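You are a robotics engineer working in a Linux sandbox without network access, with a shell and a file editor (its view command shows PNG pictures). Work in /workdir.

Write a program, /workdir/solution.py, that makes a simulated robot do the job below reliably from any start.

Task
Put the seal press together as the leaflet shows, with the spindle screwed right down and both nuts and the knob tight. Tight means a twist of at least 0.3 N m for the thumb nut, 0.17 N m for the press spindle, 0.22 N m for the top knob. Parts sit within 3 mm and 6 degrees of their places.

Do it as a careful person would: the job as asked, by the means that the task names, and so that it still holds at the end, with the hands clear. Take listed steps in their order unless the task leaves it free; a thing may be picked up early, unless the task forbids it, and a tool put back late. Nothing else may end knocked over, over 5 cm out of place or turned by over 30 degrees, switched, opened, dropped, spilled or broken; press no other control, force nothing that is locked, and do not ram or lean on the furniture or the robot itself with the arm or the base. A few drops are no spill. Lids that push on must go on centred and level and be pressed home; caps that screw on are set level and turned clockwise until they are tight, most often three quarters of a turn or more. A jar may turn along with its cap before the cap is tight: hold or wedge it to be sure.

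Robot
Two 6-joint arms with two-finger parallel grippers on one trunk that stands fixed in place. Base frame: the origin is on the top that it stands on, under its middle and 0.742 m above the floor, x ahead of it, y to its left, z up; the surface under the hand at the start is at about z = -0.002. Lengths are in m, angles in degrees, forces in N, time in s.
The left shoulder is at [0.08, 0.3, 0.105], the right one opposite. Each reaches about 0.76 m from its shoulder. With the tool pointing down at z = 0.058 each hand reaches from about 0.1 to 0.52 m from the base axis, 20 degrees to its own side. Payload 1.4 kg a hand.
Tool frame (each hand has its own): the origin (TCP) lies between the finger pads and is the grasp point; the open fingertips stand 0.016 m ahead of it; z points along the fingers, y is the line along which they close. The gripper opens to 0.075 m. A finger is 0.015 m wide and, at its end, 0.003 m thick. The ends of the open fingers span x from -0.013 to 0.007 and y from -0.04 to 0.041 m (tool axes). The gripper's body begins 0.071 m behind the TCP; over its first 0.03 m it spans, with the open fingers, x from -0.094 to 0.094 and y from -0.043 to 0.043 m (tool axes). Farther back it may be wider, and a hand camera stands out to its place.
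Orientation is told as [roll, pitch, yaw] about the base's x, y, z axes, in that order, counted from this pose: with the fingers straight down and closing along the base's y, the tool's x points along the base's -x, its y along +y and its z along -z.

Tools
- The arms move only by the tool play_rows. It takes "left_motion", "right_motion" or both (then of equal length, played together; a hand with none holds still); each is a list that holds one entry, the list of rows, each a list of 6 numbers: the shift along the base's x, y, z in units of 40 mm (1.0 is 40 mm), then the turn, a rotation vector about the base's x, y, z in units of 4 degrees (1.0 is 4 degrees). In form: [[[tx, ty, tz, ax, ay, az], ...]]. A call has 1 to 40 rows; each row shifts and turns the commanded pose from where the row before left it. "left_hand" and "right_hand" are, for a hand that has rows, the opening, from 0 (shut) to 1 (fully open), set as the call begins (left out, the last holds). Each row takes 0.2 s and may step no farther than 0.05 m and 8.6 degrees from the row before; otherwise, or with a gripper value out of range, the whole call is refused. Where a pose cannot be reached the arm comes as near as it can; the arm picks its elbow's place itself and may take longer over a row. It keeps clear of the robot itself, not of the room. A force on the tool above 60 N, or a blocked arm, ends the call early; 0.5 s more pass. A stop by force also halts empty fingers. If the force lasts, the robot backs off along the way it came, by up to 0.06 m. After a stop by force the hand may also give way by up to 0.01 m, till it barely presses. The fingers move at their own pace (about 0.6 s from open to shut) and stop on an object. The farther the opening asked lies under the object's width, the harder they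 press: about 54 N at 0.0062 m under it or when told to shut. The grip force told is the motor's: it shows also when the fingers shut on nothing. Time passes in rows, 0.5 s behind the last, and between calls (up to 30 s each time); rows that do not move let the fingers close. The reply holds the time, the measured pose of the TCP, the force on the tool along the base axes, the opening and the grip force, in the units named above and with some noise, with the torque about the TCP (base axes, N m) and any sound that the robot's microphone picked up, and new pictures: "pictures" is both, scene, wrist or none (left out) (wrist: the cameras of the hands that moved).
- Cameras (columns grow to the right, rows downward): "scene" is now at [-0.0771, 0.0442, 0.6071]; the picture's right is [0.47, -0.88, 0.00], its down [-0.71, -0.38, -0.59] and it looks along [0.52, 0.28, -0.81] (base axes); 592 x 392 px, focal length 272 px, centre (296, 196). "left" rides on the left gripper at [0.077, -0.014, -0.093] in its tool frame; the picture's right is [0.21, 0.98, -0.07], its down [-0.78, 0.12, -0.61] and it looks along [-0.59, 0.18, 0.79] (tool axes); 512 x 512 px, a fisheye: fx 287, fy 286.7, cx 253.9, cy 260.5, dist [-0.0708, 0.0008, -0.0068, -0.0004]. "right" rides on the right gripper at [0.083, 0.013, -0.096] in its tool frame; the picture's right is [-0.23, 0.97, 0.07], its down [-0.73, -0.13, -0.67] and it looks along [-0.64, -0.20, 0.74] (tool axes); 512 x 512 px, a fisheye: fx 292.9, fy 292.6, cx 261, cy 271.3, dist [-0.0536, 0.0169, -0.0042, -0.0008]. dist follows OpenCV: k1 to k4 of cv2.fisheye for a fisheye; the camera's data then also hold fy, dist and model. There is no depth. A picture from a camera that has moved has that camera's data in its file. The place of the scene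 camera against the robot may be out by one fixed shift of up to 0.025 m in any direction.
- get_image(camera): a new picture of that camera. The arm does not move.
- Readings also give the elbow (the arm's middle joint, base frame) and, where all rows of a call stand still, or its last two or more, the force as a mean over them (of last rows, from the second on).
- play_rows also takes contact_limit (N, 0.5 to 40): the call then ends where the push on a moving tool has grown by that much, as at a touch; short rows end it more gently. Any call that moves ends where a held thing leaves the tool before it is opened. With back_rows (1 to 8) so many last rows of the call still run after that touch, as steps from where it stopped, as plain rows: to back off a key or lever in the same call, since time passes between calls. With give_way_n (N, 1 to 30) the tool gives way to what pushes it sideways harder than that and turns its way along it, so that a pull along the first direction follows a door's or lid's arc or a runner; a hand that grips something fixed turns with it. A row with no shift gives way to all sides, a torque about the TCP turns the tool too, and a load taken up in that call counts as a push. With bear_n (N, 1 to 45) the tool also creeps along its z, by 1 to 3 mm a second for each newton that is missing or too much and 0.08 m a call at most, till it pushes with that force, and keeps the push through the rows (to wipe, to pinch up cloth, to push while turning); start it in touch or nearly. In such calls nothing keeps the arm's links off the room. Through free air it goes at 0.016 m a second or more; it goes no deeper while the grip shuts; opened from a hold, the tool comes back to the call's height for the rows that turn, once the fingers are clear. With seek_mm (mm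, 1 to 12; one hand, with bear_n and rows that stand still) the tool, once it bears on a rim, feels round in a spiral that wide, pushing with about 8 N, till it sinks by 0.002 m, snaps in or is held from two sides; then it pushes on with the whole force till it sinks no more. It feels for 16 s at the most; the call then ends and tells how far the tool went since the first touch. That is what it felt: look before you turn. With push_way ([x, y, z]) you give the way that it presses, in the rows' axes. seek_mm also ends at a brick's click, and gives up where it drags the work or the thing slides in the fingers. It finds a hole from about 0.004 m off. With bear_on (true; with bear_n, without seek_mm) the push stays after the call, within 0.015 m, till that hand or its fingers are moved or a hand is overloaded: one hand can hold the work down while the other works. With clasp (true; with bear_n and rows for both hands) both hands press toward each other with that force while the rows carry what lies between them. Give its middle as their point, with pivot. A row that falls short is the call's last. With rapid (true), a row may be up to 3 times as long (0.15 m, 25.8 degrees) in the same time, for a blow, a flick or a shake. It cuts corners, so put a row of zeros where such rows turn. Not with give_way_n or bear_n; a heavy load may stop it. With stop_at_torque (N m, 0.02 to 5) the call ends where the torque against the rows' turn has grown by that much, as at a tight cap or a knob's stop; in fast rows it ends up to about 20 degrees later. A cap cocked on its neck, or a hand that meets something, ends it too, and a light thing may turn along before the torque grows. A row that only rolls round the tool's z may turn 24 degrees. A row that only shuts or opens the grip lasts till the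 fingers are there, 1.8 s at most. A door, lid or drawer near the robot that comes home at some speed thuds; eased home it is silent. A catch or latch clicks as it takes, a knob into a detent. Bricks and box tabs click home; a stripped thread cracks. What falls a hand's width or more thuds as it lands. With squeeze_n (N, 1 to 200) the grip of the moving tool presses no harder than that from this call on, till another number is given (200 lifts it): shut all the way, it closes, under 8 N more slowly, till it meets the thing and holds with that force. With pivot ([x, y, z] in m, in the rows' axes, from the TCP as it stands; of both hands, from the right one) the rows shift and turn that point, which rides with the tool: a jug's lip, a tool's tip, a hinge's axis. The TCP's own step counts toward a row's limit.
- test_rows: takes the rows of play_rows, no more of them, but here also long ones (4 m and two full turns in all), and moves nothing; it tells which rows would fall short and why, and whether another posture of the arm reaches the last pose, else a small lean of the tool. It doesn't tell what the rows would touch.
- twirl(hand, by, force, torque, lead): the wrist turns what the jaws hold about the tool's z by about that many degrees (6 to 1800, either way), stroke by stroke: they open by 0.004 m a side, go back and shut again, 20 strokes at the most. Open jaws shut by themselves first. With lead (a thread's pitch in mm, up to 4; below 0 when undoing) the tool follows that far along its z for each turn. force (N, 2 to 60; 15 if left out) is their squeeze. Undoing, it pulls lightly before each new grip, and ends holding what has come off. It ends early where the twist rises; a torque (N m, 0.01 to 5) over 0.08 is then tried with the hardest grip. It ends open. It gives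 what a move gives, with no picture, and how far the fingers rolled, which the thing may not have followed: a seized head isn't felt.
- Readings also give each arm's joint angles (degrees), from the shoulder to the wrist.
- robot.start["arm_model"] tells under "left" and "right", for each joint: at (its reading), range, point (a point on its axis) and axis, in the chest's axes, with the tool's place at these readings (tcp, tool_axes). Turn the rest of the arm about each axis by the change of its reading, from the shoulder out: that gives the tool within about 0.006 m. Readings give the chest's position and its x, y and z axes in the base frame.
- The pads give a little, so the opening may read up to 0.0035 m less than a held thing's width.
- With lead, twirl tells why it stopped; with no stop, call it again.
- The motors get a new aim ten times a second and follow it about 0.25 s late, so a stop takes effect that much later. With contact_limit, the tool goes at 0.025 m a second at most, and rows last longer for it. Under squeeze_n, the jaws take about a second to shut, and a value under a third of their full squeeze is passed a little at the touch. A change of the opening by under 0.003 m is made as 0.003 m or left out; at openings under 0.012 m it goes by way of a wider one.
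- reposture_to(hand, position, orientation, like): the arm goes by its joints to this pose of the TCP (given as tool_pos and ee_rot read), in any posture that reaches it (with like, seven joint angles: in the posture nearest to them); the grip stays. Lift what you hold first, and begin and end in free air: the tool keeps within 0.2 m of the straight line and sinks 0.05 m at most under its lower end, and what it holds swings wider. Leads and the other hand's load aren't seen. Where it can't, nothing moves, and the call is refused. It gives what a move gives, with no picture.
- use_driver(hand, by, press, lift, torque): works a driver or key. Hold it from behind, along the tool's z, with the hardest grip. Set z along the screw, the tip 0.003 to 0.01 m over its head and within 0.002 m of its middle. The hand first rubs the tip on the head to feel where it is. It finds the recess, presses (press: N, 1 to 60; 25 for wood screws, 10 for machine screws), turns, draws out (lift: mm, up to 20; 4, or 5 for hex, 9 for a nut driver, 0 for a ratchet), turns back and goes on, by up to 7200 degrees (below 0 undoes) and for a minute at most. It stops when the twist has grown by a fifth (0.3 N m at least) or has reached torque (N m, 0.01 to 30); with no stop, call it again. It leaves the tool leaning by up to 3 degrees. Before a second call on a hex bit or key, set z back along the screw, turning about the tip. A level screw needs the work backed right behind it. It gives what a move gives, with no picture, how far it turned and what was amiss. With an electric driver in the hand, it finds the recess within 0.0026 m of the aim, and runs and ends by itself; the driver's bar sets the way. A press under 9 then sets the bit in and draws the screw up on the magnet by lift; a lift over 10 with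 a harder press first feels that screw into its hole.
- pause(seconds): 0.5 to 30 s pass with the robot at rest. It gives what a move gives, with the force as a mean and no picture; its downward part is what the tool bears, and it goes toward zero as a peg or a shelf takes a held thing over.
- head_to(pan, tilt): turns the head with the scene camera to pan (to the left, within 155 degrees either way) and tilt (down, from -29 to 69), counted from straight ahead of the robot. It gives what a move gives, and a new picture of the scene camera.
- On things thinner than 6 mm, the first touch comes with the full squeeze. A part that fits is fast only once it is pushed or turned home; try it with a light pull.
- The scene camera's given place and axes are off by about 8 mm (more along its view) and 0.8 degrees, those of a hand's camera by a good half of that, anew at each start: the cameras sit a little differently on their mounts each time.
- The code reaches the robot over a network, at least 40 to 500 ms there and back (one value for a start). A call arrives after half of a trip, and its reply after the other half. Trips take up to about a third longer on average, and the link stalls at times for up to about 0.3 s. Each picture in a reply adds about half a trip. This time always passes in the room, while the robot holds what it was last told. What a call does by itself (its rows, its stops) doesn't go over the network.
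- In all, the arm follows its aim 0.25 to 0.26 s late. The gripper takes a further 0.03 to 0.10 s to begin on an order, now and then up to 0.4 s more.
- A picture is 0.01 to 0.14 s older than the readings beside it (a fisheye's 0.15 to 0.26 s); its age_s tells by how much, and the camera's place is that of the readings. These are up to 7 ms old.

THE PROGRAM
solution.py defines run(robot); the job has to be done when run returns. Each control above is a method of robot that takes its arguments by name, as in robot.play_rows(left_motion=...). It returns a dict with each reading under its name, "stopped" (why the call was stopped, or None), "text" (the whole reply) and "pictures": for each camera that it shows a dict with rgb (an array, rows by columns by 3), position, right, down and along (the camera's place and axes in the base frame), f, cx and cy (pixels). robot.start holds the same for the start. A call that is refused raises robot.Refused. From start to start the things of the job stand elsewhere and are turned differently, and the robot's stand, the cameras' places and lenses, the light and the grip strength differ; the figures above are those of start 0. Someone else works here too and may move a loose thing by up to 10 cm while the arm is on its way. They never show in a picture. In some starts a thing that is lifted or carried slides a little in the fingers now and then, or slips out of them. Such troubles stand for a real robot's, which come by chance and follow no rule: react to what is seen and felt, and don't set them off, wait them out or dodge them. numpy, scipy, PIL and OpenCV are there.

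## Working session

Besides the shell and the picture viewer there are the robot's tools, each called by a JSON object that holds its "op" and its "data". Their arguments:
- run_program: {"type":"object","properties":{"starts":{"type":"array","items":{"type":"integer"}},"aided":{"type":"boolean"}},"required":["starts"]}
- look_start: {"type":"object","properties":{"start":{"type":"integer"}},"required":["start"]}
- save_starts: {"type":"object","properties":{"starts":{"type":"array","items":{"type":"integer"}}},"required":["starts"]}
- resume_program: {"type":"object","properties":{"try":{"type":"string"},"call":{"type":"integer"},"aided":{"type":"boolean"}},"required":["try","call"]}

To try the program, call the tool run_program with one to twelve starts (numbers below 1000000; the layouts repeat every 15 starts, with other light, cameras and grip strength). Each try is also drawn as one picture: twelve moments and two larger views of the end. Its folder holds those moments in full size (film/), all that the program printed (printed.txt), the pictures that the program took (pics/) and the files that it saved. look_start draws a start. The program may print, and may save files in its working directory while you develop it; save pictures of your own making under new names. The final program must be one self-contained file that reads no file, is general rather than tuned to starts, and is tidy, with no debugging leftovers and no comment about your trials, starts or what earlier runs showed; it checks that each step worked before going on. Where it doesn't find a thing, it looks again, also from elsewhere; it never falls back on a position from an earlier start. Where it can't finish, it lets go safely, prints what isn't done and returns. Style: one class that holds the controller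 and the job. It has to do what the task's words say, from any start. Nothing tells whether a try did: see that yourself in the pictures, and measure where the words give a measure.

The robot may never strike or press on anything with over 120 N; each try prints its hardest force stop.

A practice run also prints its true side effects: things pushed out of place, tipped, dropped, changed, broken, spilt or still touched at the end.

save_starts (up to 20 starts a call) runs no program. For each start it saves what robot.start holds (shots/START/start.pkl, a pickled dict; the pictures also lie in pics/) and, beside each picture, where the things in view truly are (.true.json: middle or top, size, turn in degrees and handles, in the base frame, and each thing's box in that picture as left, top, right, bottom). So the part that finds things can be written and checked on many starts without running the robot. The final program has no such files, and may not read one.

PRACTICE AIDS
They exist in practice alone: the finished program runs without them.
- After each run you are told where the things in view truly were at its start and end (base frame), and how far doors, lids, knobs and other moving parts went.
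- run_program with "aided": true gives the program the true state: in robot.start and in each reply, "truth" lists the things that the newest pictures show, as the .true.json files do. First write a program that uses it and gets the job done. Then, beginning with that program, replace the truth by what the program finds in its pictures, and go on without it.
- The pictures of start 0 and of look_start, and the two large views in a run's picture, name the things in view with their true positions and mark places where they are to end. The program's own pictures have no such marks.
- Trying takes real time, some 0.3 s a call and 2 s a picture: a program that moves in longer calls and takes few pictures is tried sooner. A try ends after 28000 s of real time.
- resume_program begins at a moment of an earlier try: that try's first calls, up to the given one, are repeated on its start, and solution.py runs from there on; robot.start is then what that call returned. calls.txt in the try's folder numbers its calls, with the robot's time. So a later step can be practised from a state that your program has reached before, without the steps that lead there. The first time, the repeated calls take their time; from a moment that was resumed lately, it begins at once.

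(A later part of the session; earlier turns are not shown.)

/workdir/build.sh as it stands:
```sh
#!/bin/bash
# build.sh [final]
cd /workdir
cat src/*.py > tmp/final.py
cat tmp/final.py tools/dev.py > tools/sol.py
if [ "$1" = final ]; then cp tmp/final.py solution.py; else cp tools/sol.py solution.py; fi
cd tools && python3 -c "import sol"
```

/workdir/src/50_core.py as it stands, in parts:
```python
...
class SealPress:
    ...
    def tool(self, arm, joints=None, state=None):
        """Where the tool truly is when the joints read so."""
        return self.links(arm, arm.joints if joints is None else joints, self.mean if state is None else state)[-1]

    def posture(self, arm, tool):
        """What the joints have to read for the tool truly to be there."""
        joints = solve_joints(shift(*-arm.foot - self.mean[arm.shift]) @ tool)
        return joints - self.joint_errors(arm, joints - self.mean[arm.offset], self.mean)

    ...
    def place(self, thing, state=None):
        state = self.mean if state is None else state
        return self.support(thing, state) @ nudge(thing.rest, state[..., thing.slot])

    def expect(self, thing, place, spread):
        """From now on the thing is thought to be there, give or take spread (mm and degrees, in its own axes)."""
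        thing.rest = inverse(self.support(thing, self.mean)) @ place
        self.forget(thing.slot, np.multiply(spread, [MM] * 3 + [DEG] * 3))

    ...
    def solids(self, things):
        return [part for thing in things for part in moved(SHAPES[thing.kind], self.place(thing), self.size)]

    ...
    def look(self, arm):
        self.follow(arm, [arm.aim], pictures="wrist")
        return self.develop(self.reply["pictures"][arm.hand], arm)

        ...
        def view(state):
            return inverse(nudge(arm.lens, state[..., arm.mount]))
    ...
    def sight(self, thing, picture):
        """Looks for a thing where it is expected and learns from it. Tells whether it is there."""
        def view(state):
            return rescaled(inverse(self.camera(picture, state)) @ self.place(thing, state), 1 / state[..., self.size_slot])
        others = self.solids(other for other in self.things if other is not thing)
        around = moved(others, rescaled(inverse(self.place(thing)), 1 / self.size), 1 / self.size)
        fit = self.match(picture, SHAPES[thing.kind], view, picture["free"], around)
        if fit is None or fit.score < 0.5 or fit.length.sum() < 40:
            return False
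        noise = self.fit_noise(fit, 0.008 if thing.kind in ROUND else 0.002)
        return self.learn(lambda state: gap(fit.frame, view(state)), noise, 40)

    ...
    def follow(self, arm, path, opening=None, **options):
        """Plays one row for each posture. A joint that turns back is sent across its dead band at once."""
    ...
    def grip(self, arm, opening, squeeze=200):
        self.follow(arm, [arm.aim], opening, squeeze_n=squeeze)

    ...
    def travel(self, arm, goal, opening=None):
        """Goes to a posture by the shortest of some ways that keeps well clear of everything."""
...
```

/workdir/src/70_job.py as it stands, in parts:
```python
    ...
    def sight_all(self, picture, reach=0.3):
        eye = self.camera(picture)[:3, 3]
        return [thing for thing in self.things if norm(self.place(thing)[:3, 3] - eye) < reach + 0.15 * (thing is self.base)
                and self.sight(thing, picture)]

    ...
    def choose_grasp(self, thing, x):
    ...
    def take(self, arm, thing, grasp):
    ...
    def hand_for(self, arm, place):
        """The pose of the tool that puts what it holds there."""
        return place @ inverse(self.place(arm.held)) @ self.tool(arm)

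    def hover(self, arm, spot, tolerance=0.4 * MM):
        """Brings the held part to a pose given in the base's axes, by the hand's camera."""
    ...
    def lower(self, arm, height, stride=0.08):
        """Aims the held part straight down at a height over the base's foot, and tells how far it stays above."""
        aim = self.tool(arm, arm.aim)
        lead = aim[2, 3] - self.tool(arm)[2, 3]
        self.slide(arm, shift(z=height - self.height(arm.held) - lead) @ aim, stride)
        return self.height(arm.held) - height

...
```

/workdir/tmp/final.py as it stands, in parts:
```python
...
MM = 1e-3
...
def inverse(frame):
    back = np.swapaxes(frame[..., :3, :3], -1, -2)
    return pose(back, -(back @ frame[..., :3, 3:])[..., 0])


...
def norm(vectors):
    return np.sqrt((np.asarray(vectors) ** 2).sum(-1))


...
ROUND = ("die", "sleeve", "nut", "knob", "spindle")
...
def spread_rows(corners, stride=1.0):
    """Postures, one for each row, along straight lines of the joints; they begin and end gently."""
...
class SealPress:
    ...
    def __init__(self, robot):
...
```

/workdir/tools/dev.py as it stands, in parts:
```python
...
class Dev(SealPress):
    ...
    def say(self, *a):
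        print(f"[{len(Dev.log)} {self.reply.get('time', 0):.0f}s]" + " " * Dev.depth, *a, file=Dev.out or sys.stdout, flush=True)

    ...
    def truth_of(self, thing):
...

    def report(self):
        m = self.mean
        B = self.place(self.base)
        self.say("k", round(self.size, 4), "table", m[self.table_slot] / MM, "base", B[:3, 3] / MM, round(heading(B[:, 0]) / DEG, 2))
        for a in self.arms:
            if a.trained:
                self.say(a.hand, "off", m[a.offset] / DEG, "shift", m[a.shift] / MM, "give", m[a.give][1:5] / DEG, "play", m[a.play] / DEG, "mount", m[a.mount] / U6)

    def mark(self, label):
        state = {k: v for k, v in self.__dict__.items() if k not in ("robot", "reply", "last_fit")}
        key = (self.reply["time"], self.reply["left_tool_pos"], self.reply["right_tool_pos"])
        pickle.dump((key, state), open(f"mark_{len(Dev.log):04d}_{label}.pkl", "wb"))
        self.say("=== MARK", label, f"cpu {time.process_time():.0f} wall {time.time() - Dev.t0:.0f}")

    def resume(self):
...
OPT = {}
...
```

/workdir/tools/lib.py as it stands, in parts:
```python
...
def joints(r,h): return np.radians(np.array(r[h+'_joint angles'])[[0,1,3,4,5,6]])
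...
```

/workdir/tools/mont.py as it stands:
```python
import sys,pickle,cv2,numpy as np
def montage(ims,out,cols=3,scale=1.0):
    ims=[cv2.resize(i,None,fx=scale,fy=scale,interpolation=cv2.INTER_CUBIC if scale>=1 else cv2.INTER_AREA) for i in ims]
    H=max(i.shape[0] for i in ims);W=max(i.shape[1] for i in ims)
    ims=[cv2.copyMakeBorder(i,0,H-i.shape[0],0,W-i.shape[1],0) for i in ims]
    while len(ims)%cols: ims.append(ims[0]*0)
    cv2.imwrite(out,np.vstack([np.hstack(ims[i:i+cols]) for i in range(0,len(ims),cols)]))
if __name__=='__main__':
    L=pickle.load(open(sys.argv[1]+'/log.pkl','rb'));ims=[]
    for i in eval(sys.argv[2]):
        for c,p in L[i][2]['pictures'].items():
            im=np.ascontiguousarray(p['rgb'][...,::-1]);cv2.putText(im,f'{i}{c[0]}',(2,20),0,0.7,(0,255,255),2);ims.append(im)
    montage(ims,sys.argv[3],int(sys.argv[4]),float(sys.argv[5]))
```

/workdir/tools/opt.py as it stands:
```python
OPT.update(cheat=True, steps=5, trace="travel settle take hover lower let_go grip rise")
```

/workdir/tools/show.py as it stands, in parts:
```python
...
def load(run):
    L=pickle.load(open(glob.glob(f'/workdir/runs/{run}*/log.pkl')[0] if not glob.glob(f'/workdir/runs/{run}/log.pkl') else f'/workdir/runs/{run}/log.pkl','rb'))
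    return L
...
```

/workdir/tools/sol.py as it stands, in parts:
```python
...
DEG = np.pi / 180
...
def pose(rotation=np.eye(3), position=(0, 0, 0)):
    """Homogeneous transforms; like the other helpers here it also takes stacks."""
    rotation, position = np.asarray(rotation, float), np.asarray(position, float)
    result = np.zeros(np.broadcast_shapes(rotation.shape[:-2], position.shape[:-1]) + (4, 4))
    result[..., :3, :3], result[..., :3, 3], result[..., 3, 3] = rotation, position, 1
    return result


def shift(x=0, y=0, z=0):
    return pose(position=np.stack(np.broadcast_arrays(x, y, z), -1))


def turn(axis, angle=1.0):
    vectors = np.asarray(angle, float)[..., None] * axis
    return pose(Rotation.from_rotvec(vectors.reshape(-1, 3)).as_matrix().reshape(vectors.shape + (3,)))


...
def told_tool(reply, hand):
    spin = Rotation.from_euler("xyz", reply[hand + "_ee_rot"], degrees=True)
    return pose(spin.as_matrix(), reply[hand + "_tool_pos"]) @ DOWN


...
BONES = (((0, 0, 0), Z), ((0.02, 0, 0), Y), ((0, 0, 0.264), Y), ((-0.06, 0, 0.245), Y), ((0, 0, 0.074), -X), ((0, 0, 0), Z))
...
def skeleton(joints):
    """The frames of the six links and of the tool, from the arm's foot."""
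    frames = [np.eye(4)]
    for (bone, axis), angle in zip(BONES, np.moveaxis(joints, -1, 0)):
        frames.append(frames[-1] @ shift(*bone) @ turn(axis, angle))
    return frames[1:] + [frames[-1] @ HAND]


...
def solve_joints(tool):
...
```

View /workdir/tmp/a.png

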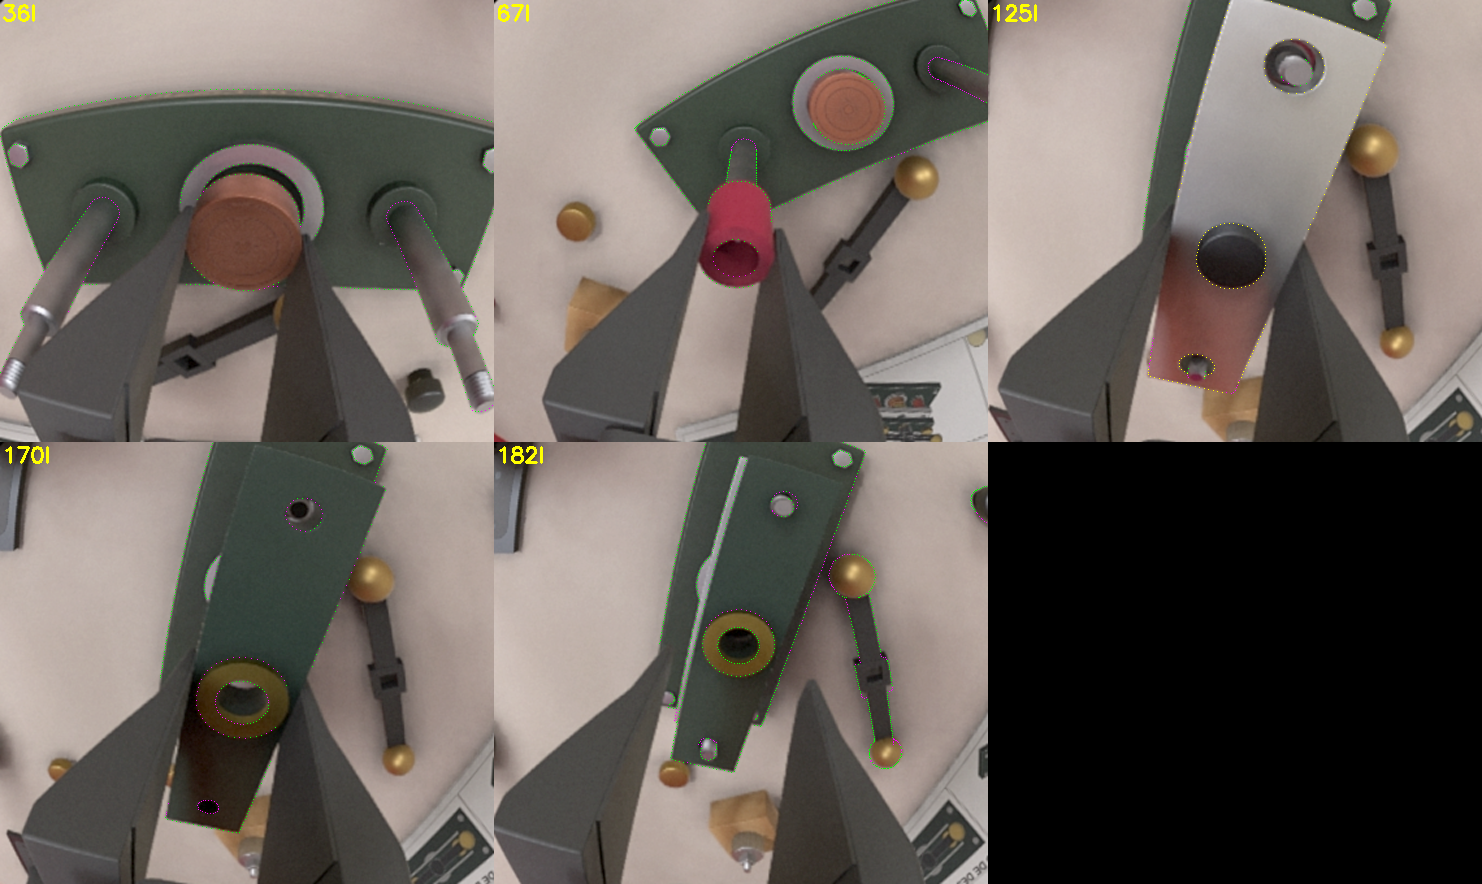

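```bash
cd /workdir/tools && cat > k1.py <<'EOF'
from sol import *
from show import load
def jac(q):
    fr=skeleton(q);p=fr[-1][:3,3];A=[f[:3,:3]@b[1] for f,b in zip(fr,BONES)]
    return np.array([np.r_[np.cross(a,p-f[:3,3]),a] for a,f in zip(A,fr)]).T
def series(run,h):
    L=load(run);T=told_tool(L[0][2],h);F=shift(-.06,-.3 if h=='left' else .3,-.105);R=[]
    for i,(n,k,r) in enumerate(L):
        for row in k.get(h+'_motion',[[]])[0]:
            row=np.array(row);T=pose(turn(row[3:]*4*DEG)[:3,:3]@T[:3,:3],T[:3,3]+row[:3]*.04)
        if h+'_motion' in k:
            q=solve_joints(F@told_tool(r,h));c=solve_joints(F@T)
            R.append(np.r_[i,c-q,-jac(q).T@np.r_[r[h+'_force'],r[h+'_ft_torque']],q,np.abs(k[h+'_motion']).max()])
    return np.array(R)
if __name__=='__main__':
  for run in['006','005_start14','004']:
    R=series(run,'left')
    if run!='006':R=R[R[:,0]>(52 if run!='004' else 0)]
    for j in range(6):
        a=np.polyfit(R[:,1+j],R[:,7+j],1);print(run,j,'Kp %.0f tau0 %.2f res %.2f'%(a[0],a[1],np.std(np.polyval(a,R[:,1+j])-R[:,7+j])),'lag pct',np.percentile(R[:,1+j]/DEG,[5,25,50,75,95]))
    if run=='006':
        S=np.flatnonzero(R[1:,-1]==0)+1;print('still change',np.median(np.abs(R[S,13:19]-R[S-1,13:19]),0)/DEG)
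        for r in R[(R[:,0]>23)&(R[:,0]<37)|(R[:,0]>163)&(R[:,0]<178)]:print(int(r[0]),r[1:7]/DEG,r[13:19]/DEG)
EOF
python3 k1.py
```

```text
006 0 Kp 15 tau0 0.00 res 0.25 lag pct [-0.12 -0.01  0.07  0.18  0.34]
006 1 Kp 65 tau0 -0.10 res 0.99 lag pct [-0.29  0.08  0.23  0.39  0.78]
006 2 Kp 80 tau0 0.29 res 1.22 lag pct [-0.6  -0.34 -0.09  0.07  0.71]
006 3 Kp 1 tau0 -0.07 res 0.51 lag pct [-1.15 -0.43 -0.17  0.19  0.84]
006 4 Kp 4 tau0 0.01 res 0.12 lag pct [-0.64 -0.38 -0.07  0.23  0.51]
006 5 Kp 4 tau0 -0.00 res 0.08 lag pct [-0.59 -0.25  0.37  0.63  0.81]
still change [0.04 0.05 0.06 0.14 0.08 0.07]
24 [-0.41  0.   -0.01 -0.69  0.07 -1.04] [-26.34   2.22 119.48  57.93  -0.34 -10.84]
25 [-0.11  0.35 -0.03 -0.22 -0.51 -0.63] [-26.84   2.82 119.99  56.18   1.03 -11.84]
26 [-0.11  0.28  0.02 -0.18 -0.41 -0.63] [-26.84   2.88 119.95  56.14   0.93 -11.84]
27 [ 0.05  0.33 -0.03 -0.15 -0.58 -0.23] [-27.05   2.37 119.79  56.88   0.3  -11.95]
28 [ 0.18  0.29 -0.04 -0.08 -0.48 -0.21] [-27.18   2.41 119.8   56.81   0.21 -11.98]
29 [ 0.2   0.57 -0.22 -0.09 -0.72 -0.37] [-27.05   2.35 120.65  55.97   0.41 -11.45]
30 [ 0.3   0.55 -0.28  0.11 -0.64 -0.28] [-27.14   2.36 120.71  55.77   0.34 -11.54]
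31 [ 0.16  0.26 -0.04 -0.19 -0.47 -0.5 ] [-26.88   2.89 120.26  56.14   0.04 -11.48]
32 [ 0.12  0.28 -0.06 -0.06 -0.4  -0.43] [-26.85   2.87 120.29  56.02  -0.04 -11.55]
33 [ 0.02  0.21 -0.08 -0.32 -0.61 -0.46] [-26.75   2.66 120.48  56.24   0.44 -11.65]
34 [ 0.03  0.24 -0.12 -0.22 -0.63 -0.34] [-26.77   2.63 120.52  56.13   0.46 -11.77]
35 [ 0.31  0.19 -0.11 -0.13 -0.64 -0.28] [-27.2    2.61 120.44  55.89   0.32 -11.8 ]
36 [ 0.26  0.17 -0.12  0.02 -0.56 -0.24] [-27.15   2.64 120.44  55.75   0.25 -11.85]
164 [ 0.31  0.42  0.07 -0.27  0.43  0.55] [-38.73  -4.43 108.07  76.54  -0.26  51.77]
165 [ 0.18 -0.05  0.26 -0.1  -0.19  0.87] [-37.39  -3.9  108.05  75.38   0.87  52.32]
166 [ 0.18 -0.11  0.11  0.01  0.01  0.67] [-37.39  -3.83 108.2   75.26   0.66  52.51]
167 [0.14 0.03 0.04 0.04 0.07 0.36] [-37.51  -4.5  108.46  75.46   0.06  53.19]
168 [ 0.22  0.07 -0.03  0.14  0.01  0.43] [-37.58  -4.55 108.52  75.36   0.12  53.11]
169 [ 0.15  0.5  -0.46  0.28 -0.2   0.68] [-37.55  -4.89 109.62  74.48   0.61  52.35]
170 [ 0.14  0.5  -0.44  0.32 -0.12  0.67] [-37.54  -4.89 109.6   74.43   0.53  52.36]
171 [ 0.03 -0.06 -0.09  0.18 -0.12  0.66] [-37.58  -3.65 108.46  75.14   0.42  52.53]
172 [ 0.03 -0.   -0.13  0.22 -0.04  0.57] [-37.58  -3.72 108.5   75.1    0.34  52.62]
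173 [-0.19  0.63 -0.6   0.34  0.01  0.37] [-37.55  -4.81 109.19  74.99   0.49  52.66]
174 [-0.09  0.49 -0.56  0.37  0.08  0.28] [-37.65  -4.67 109.15  74.97   0.42  52.75]
175 [-0.06  0.51 -0.44  0.32 -0.    0.44] [-37.93  -3.95 108.44  75.28   0.68  52.27]
176 [-0.01  0.58 -0.51  0.46  0.02  0.4 ] [-37.99  -4.02 108.51  75.14   0.67  52.31]
177 [ 0.04  0.25  0.05 -0.23 -0.11  0.44] [-38.03  -3.58 110.63  73.07   0.8   52.27]
005_start14 0 Kp 23 tau0 0.09 res 0.16 lag pct [-0.26 -0.2  -0.15 -0.09 -0.05]
005_start14 1 Kp -44 tau0 -0.09 res 0.30 lag pct [-0.22 -0.09 -0.03  0.16  0.39]
005_start14 2 Kp 175 tau0 0.62 res 0.77 lag pct [-0.58 -0.39 -0.21 -0.04  0.1 ]
005_start14 3 Kp -80 tau0 0.26 res 0.62 lag pct [-0.3  -0.05  0.11  0.33  0.51]
005_start14 4 Kp 16 tau0 -0.12 res 0.10 lag pct [0.6 0.6 0.6 0.6 0.6]
005_start14 5 Kp 7 tau0 0.07 res 0.03 lag pct [-0.99 -0.66 -0.37 -0.31 -0.15]
004 0 Kp 244 tau0 -0.23 res 0.56 lag pct [-0.11 -0.03  0.07  0.17  0.44]
004 1 Kp -24 tau0 0.12 res 0.79 lag pct [-0.66 -0.28  0.02  0.42  1.08]
004 2 Kp 39 tau0 0.36 res 1.80 lag pct [-1.85 -0.65 -0.06  0.23  0.95]
004 3 Kp 14 tau0 -0.08 res 1.14 lag pct [-0.76 -0.54 -0.04  0.57  2.2 ]
004 4 Kp 13 tau0 0.03 res 0.16 lag pct [-0.68 -0.43  0.11  0.3   0.54]
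004 5 Kp 9 tau0 -0.02 res 0.12 lag pct [-0.65 -0.39 -0.07  0.56  0.85]
```

```bash
cd /workdir/tools && python3 -c "
from show import load
L=load('006')
for i in list(range(36,43))+list(range(67,74))+list(range(145,152))+list(range(176,183)):
    r=L[i][2];print(i,list(r['pictures']),[(t['name'][-6:],t['centre'],t['tilt'],t['foot_top_z']) for t in r['truth'] if t['name']==('counter die' if i<50 else 'spring sleeve' if i<100 else 'die plate' if i<160 else 'press bridge')][:1])
"; tail -3 ../runs/006_start6/calls.txt | cut -c1-200
cd /workdir && python3 - <<'EOF'
p='src/50_core.py';s=open(p).read()
s=s.replace('''        others = self.solids(other for other in self.things if other is not thing)
''','''        if picture["arm"] and picture["arm"].held is thing:
            self.expect(thing, self.place(thing), (0.7, 0.7, 0.7, 0.5, 0.5 if thing.kind in ROUND else 1.5, 0.5))
        others = self.solids(other for other in self.things if other is not thing)
''')
open(p,'w').write(s)
p='tools/dev.py';s=open(p).read()
s=s.replace('''    def report(self):''','''    def status(self, thing, label=""):
        arm = self.worker
        T = inverse(self.place(self.base)) @ self.place(thing)
        self.say(label, f"w {arm.width / MM:.1f} F {self.reply[arm.hand + '_force']} M {self.reply[arm.hand + '_ft_torque']}",
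                 f"part {(T[:3, 3] / self.mm).round(1)} lag {((arm.aim - arm.joints) / DEG).round(1)} roll {arm.joints[5] / DEG:.0f}", self.truth_of(thing).split("true")[-1])

    def report(self):''')
open(p,'w').write(s)
EOF
cat > tools/opt.py <<'EOF'
def about(job, arm, centre, angle, drop=0, stride=1.0):
    start = job.tool(arm, arm.aim); part = np.linspace(0, 1, int(abs(angle) / (6 * DEG)) + 3)[1:]
    tools = shift(*centre) @ shift(z=-drop * part) @ turn(Z, angle * part) @ shift(*-centre) @ start
    return spread_rows([arm.aim, *job.posture(arm, tools)], stride)

def exp(job):
    arm = job.worker
    thing = min((t for t in job.things if t.kind == "nut"), key=lambda t: norm(job.place(t)[:3, 3] - job.place(job.base)[:3, 3]))
    job.sight_all(job.view(arm, job.place(thing)[:3, 3], 0.1))
    job.take(arm, thing, job.choose_grasp(thing, -62))
    seats = job.seats("nut", -62) @ shift(z=.015)
    Q = job.posture(arm, job.hand_for(arm, seats)); i = np.abs(Q[:, 5] + 85 * DEG).argmin()
    spot = inverse(job.place(job.base)) @ seats[i]
    job.travel(arm, Q[i]); job.hover(arm, spot @ shift(z=-.003), .6 * MM)
    job.mark("hover")
    for h in (110, 108, 106, 104, 102):
        left = job.lower(arm, h * job.mm); job.status(thing, f"h{h}")
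        if left > .002: break
    job.mark("touch")
    c = seats[i][:3, 3]
    for stroke in range(5):
        for _ in range(4):
            job.follow(arm, about(job, arm, c, -45 * DEG, .00015)); job.status(thing, "turn")
            if abs(job.reply[arm.hand + "_ft_torque"][2]) > .5: return job.look(arm)
        job.look(arm)
        job.grip(arm, arm.width + .012); job.status(thing, "open")
        job.follow(arm, about(job, arm, c, 180 * DEG)); job.status(thing, "back")
        job.grip(arm, 0); job.status(thing, "shut")
OPT.update(cheat=True, experiment=exp, trace="take hover")
EOF
./build.sh
```

```text
36 ['left'] [('er die', [0.263, 0.19, 0.028], 1, [0.019, 0.037])]
37 [] [('er die', [0.262, 0.191, 0.017], 1, [0.008, 0.026])]
38 [] [('er die', [0.262, 0.191, 0.017], 1, [0.008, 0.026])]
39 [] [('er die', [0.262, 0.191, 0.017], 1, [0.008, 0.026])]
40 [] [('er die', [0.262, 0.191, 0.017], 0, [0.008, 0.026])]
41 [] [('er die', [0.262, 0.191, 0.017], 0, [0.008, 0.026])]
42 ['left'] [('er die', [0.262, 0.191, 0.017], 0, [0.008, 0.026])]
67 ['left'] [('sleeve', [0.262, 0.133, 0.094], 1, [0.078, 0.11])]
68 [] [('sleeve', [0.262, 0.133, 0.082], 0, [0.066, 0.098])]
69 [] [('sleeve', [0.262, 0.133, 0.03], 0, [0.014, 0.046])]
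70 [] [('sleeve', [0.262, 0.133, 0.03], 0, [0.014, 0.046])]
71 [] [('sleeve', [0.262, 0.133, 0.03], 0, [0.014, 0.046])]
72 [] [('sleeve', [0.262, 0.133, 0.03], 0, [0.014, 0.046])]
73 ['left'] [('sleeve', [0.262, 0.133, 0.03], 0, [0.014, 0.046])]
145 ['left'] [(' plate', [0.262, 0.192, 0.079], 4, [0.058, 0.1])]
146 [] [(' plate', [0.262, 0.192, 0.068], 4, [0.046, 0.089])]
147 [] [(' plate', [0.262, 0.192, 0.049], 0, [0.033, 0.066])]
148 [] [(' plate', [0.262, 0.192, 0.049], 0, [0.033, 0.066])]
149 [] [(' plate', [0.262, 0.192, 0.049], 0, [0.033, 0.066])]
150 [] [(' plate', [0.262, 0.192, 0.049], 0, [0.033, 0.066])]
151 ['left'] [(' plate', [0.262, 0.192, 0.049], 0, [0.033, 0.066])]
176 ['left'] [('bridge', [0.263, 0.19, 0.113], 0, [0.102, 0.124])]
177 [] [('bridge', [0.262, 0.191, 0.102], 0, [0.091, 0.113])]
178 [] [('bridge', [0.262, 0.192, 0.087], 3, [0.073, 0.102])]
179 [] [('bridge', [0.262, 0.193, 0.084], 0, [0.073, 0.094])]
180 [] [('bridge', [0.263, 0.193, 0.084], 0, [0.073, 0.094])]
181 [] [('bridge', [0.263, 0.193, 0.084], 0, [0.073, 0.094])]
182 ['left'] [('bridge', [0.263, 0.193, 0.084], 0, [0.073, 0.094])]
180 294.8 s play_rows
181 296.4 s play_rows
182 297.3 s play_rows
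```

{"op": "resume_program", "data": {"try": "006_start6", "call": 182, "aided": true}}

```text
start 6: the program crashed; ended at 297 s after 0 calls; force stops 0; side effects: none; picture: runs/007_start6/film.png
truly, at the start (base frame, m): counter die middle [0.391, 0.502, 0.002], turned -108.0 degrees; spring sleeve middle [0.128, 0.117, 0.009], turned 46.0 degrees; spring sleeve middle [0.246, -0.142, 0.009], turned 171.0 degrees; die plate middle [0.119, 0.528, 0.009], turned 140.0 degrees; press bridge middle [0.198, 0.405, 0.004], turned 167.0 degrees; fly arm middle [0.37, 0.152, 0.006], turned 125.0 degrees; thumb nut middle [0.132, -0.017, 0.001], turned -54.0 degrees; thumb nut middle [0.246, 0.011, 0.001], turned 98.0 degrees; press spindle middle [0.325, -0.035, 0.03], turned -30.0 degrees; top knob middle [0.396, 0.306, 0.006], turned 93.0 degrees; leaflet middle [0.599, 0.12, 0.135], turned -88.0 degrees; spindle block middle [0.325, -0.035, 0.01], turned -55.0 degrees
truly, at the end (base frame, m): counter die middle [0.262, 0.191, 0.017], turned -151.0 degrees; die plate middle [0.262, 0.192, 0.049], turned -91.0 degrees; press bridge middle [0.263, 0.193, 0.084], turned 89.0 degrees; fly arm middle [0.37, 0.152, 0.006], turned 125.0 degrees; thumb nut middle [0.132, -0.017, 0.001], turned -54.0 degrees; thumb nut middle [0.246, 0.011, 0.001], turned 98.0 degrees; press spindle middle [0.325, -0.035, 0.03], turned -30.0 degrees; top knob middle [0.396, 0.306, 0.006], turned 93.0 degrees; spindle block middle [0.325, -0.035, 0.01], turned -55.0 degrees; leaflet middle [0.599, 0.12, 0.135], turned -88.0 degrees
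Traceback (most recent call last):
  File "solution.py", line 1069, in run
    job = Dev(robot)
  File "solution.py", line 439, in __init__
    self.arms = [self.new_arm(hand) for hand in HANDS]
                 ~~~~~~~~~~~~^^^^^^
  File "solution.py", line 497, in new_arm
    lens=inverse(told) @ told_camera(self.reply["pictures"][hand]), trained=False,
                                     ~~~~~~~~~~~~~~~~~~~~~~^^^^^^
KeyError: 'right'
```

```bash
cd /workdir && python3 - <<'EOF'
p='tools/dev.py';s=open(p).read()
s=s.replace('''    job = Dev(robot)
    try:
        if robot.start["time"] > 1:
            job.resume()
''','''    job = Dev.__new__(Dev)
    job.robot, job.reply = robot, robot.start
    try:
        if robot.start["time"] > 1:
            job.resume()
        else:
            job.__init__(robot)
''')
open(p,'w').write(s)
EOF
./build.sh
```

```text
(no output)
```

{"op": "resume_program", "data": {"try": "006_start6", "call": 182, "aided": true}}

```text
start 6: the program ran to its end; ended at 305 s after 5 calls; force stops 0; side effects: none; picture: runs/008_start6/film.png
truly, at the start (base frame, m): counter die middle [0.391, 0.502, 0.002], turned -108.0 degrees; spring sleeve middle [0.128, 0.117, 0.009], turned 46.0 degrees; spring sleeve middle [0.246, -0.142, 0.009], turned 171.0 degrees; die plate middle [0.119, 0.528, 0.009], turned 140.0 degrees; press bridge middle [0.198, 0.405, 0.004], turned 167.0 degrees; fly arm middle [0.37, 0.152, 0.006], turned 125.0 degrees; thumb nut middle [0.132, -0.017, 0.001], turned -54.0 degrees; thumb nut middle [0.246, 0.011, 0.001], turned 98.0 degrees; press spindle middle [0.325, -0.035, 0.03], turned -30.0 degrees; top knob middle [0.396, 0.306, 0.006], turned 93.0 degrees; leaflet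 middle [0.599, 0.12, 0.135], turned -88.0 degrees; spindle block middle [0.325, -0.035, 0.01], turned -55.0 degrees
truly, at the end (base frame, m): counter die middle [0.262, 0.191, 0.017], turned -151.0 degrees; spring sleeve middle [0.262, 0.133, 0.03], turned 73.0 degrees; die plate middle [0.262, 0.192, 0.049], turned -91.0 degrees; press bridge middle [0.263, 0.193, 0.084], turned 89.0 degrees; fly arm middle [0.37, 0.152, 0.006], turned 125.0 degrees; thumb nut middle [0.132, -0.017, 0.001], turned -54.0 degrees; thumb nut middle [0.246, 0.011, 0.001], turned 98.0 degrees; press spindle middle [0.325, -0.035, 0.03], turned -30.0 degrees; spindle block middle [0.325, -0.035, 0.01], turned -55.0 degrees; leaflet middle [0.599, 0.12, 0.135], turned -88.0 degrees
elf.tool(arm)
                           ~~~~~~~~~~^^^^^^^^^^
  File "solution.py", line 538, in place
    return self.support(thing, state) @ nudge(thing.rest, state[..., thing.slot])
                                              ^^^^^^^^^^
AttributeError: 'NoneType' object has no attribute 'rest'
```

```bash
cd /workdir && grep -v "see base\|see plate\|see bridge\|see sleeve\|see die" runs/008*/dev.txt | cut -c1-200
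```

```text
[0 297s] resumed /workdir/runs/006_start6/mark_0182_end.pkl 0.0004242640687119145
[2 300s] see fly arm  OK sc 0.52 sh 0.89 len 276 d 0.29 chi 3 [-1.1  0.3 -0.4  0.1  0.1 -0.1] err [0.5 1.3 4.2] true [0.37, 0.152, 0.006] yaw 125.0 tilt 0
[2 300s] see nut  OK sc 0.68 sh 1.00 len 111 d 0.23 chi 2 [-1.3 -0.5  0.5 -0.   0.  -0.9] err [-1.7 -5.1  4.4] true [0.132, -0.017, 0.001] yaw -54.0 tilt 0
[2 300s] see nut  OK sc 0.71 sh 1.00 len 119 d 0.22 chi 11 [-1.7 -1.9 -0.6 -0.1  0.1  0.4] err [ 1.6 -2.5  4.4] true [0.246, 0.011, 0.001] yaw 98.0 tilt 0
[2 300s] see spindle  no sc 0.39 sh 1.00 len 108 d 0.26 chi -1 [ 5.5  0.   0.8 -0.1 -0.   0.7] err [0. 0. 5.] true [0.325, -0.035, 0.03] yaw -30.0 tilt 0
[2 300s] see block  OK sc 0.79 sh 0.81 len 218 d 0.26 chi 28 [ 3.   0.9  0.8 -0.3  0.2 -0.2] err [-0.6  0.8  4.7] true [0.325, -0.035, 0.01] yaw -55.0 tilt 0
[2 300s] > take left nut [ 0.   0.  17.4]
[5 305s]  see nut  no sc 0.50 sh 1.00 len 152 d 0.17 chi -1 [ 0.4 -0.4 -1.   0.  -0.2  0.2] err [ 1.7 -2.3  4.5] true [0.246, 0.011, 0.001] yaw 98.0 tilt 0
[5 305s] < take False w 75.0 F [0.7, 0.3, 1.0] M [0.06, 0.05, -0.04] tcp [247.7   8.7  50.5]
[5 305s] Traceback (most recent call last):
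  File "solution.py", line 1077, in run
    OPT["experiment"](job)
    ~~~~~~~~~~~~~~~~~^^^^^
  File "<string>", line 12, in exp
  File "solution.py", line 836, in hand_for
    return place @ inverse(self.place(arm.held)) @ self.tool(arm)
                           ~~~~~~~~~~^^^^^^^^^^
  File "solution.py", line 538, in place
    return self.support(thing, state) @ nudge(thing.rest, state[..., thing.slot])
                                              ^^^^^^^^^^
AttributeError: 'NoneType' object has no attribute 'rest'

[5 305s] === MARK end cpu 1 wall 7
```

```bash
cd /workdir && wc -l src/*.py tools/*.py && ls runs
```

```text
   125 src/10_geometry.py
    80 src/20_shapes.py
   101 src/30_fit.py
   103 src/40_arm.py
    18 src/45_parts.py
   305 src/50_core.py
   173 src/70_job.py
    25 tools/cal1.py
    45 tools/cal2.py
   183 tools/dev.py
    55 tools/e1.py
    45 tools/e2.py
    29 tools/f1.py
    30 tools/f2.py
    38 tools/f3.py
    29 tools/f4.py
     8 tools/f5.py
    17 tools/fb.py
    12 tools/j1.py
    23 tools/k1.py
    93 tools/lib.py
    28 tools/mock.py
    13 tools/mont.py
    29 tools/opt.py
    29 tools/shapes.py
    23 tools/show.py
  1088 tools/sol.py
    12 tools/tab.py
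   136 tools/vis.py
    11 tools/zoom.py
  2906 total
002_start1
004_start0
005_start14
005_start29
006_start6
007_start6
008_start6
```

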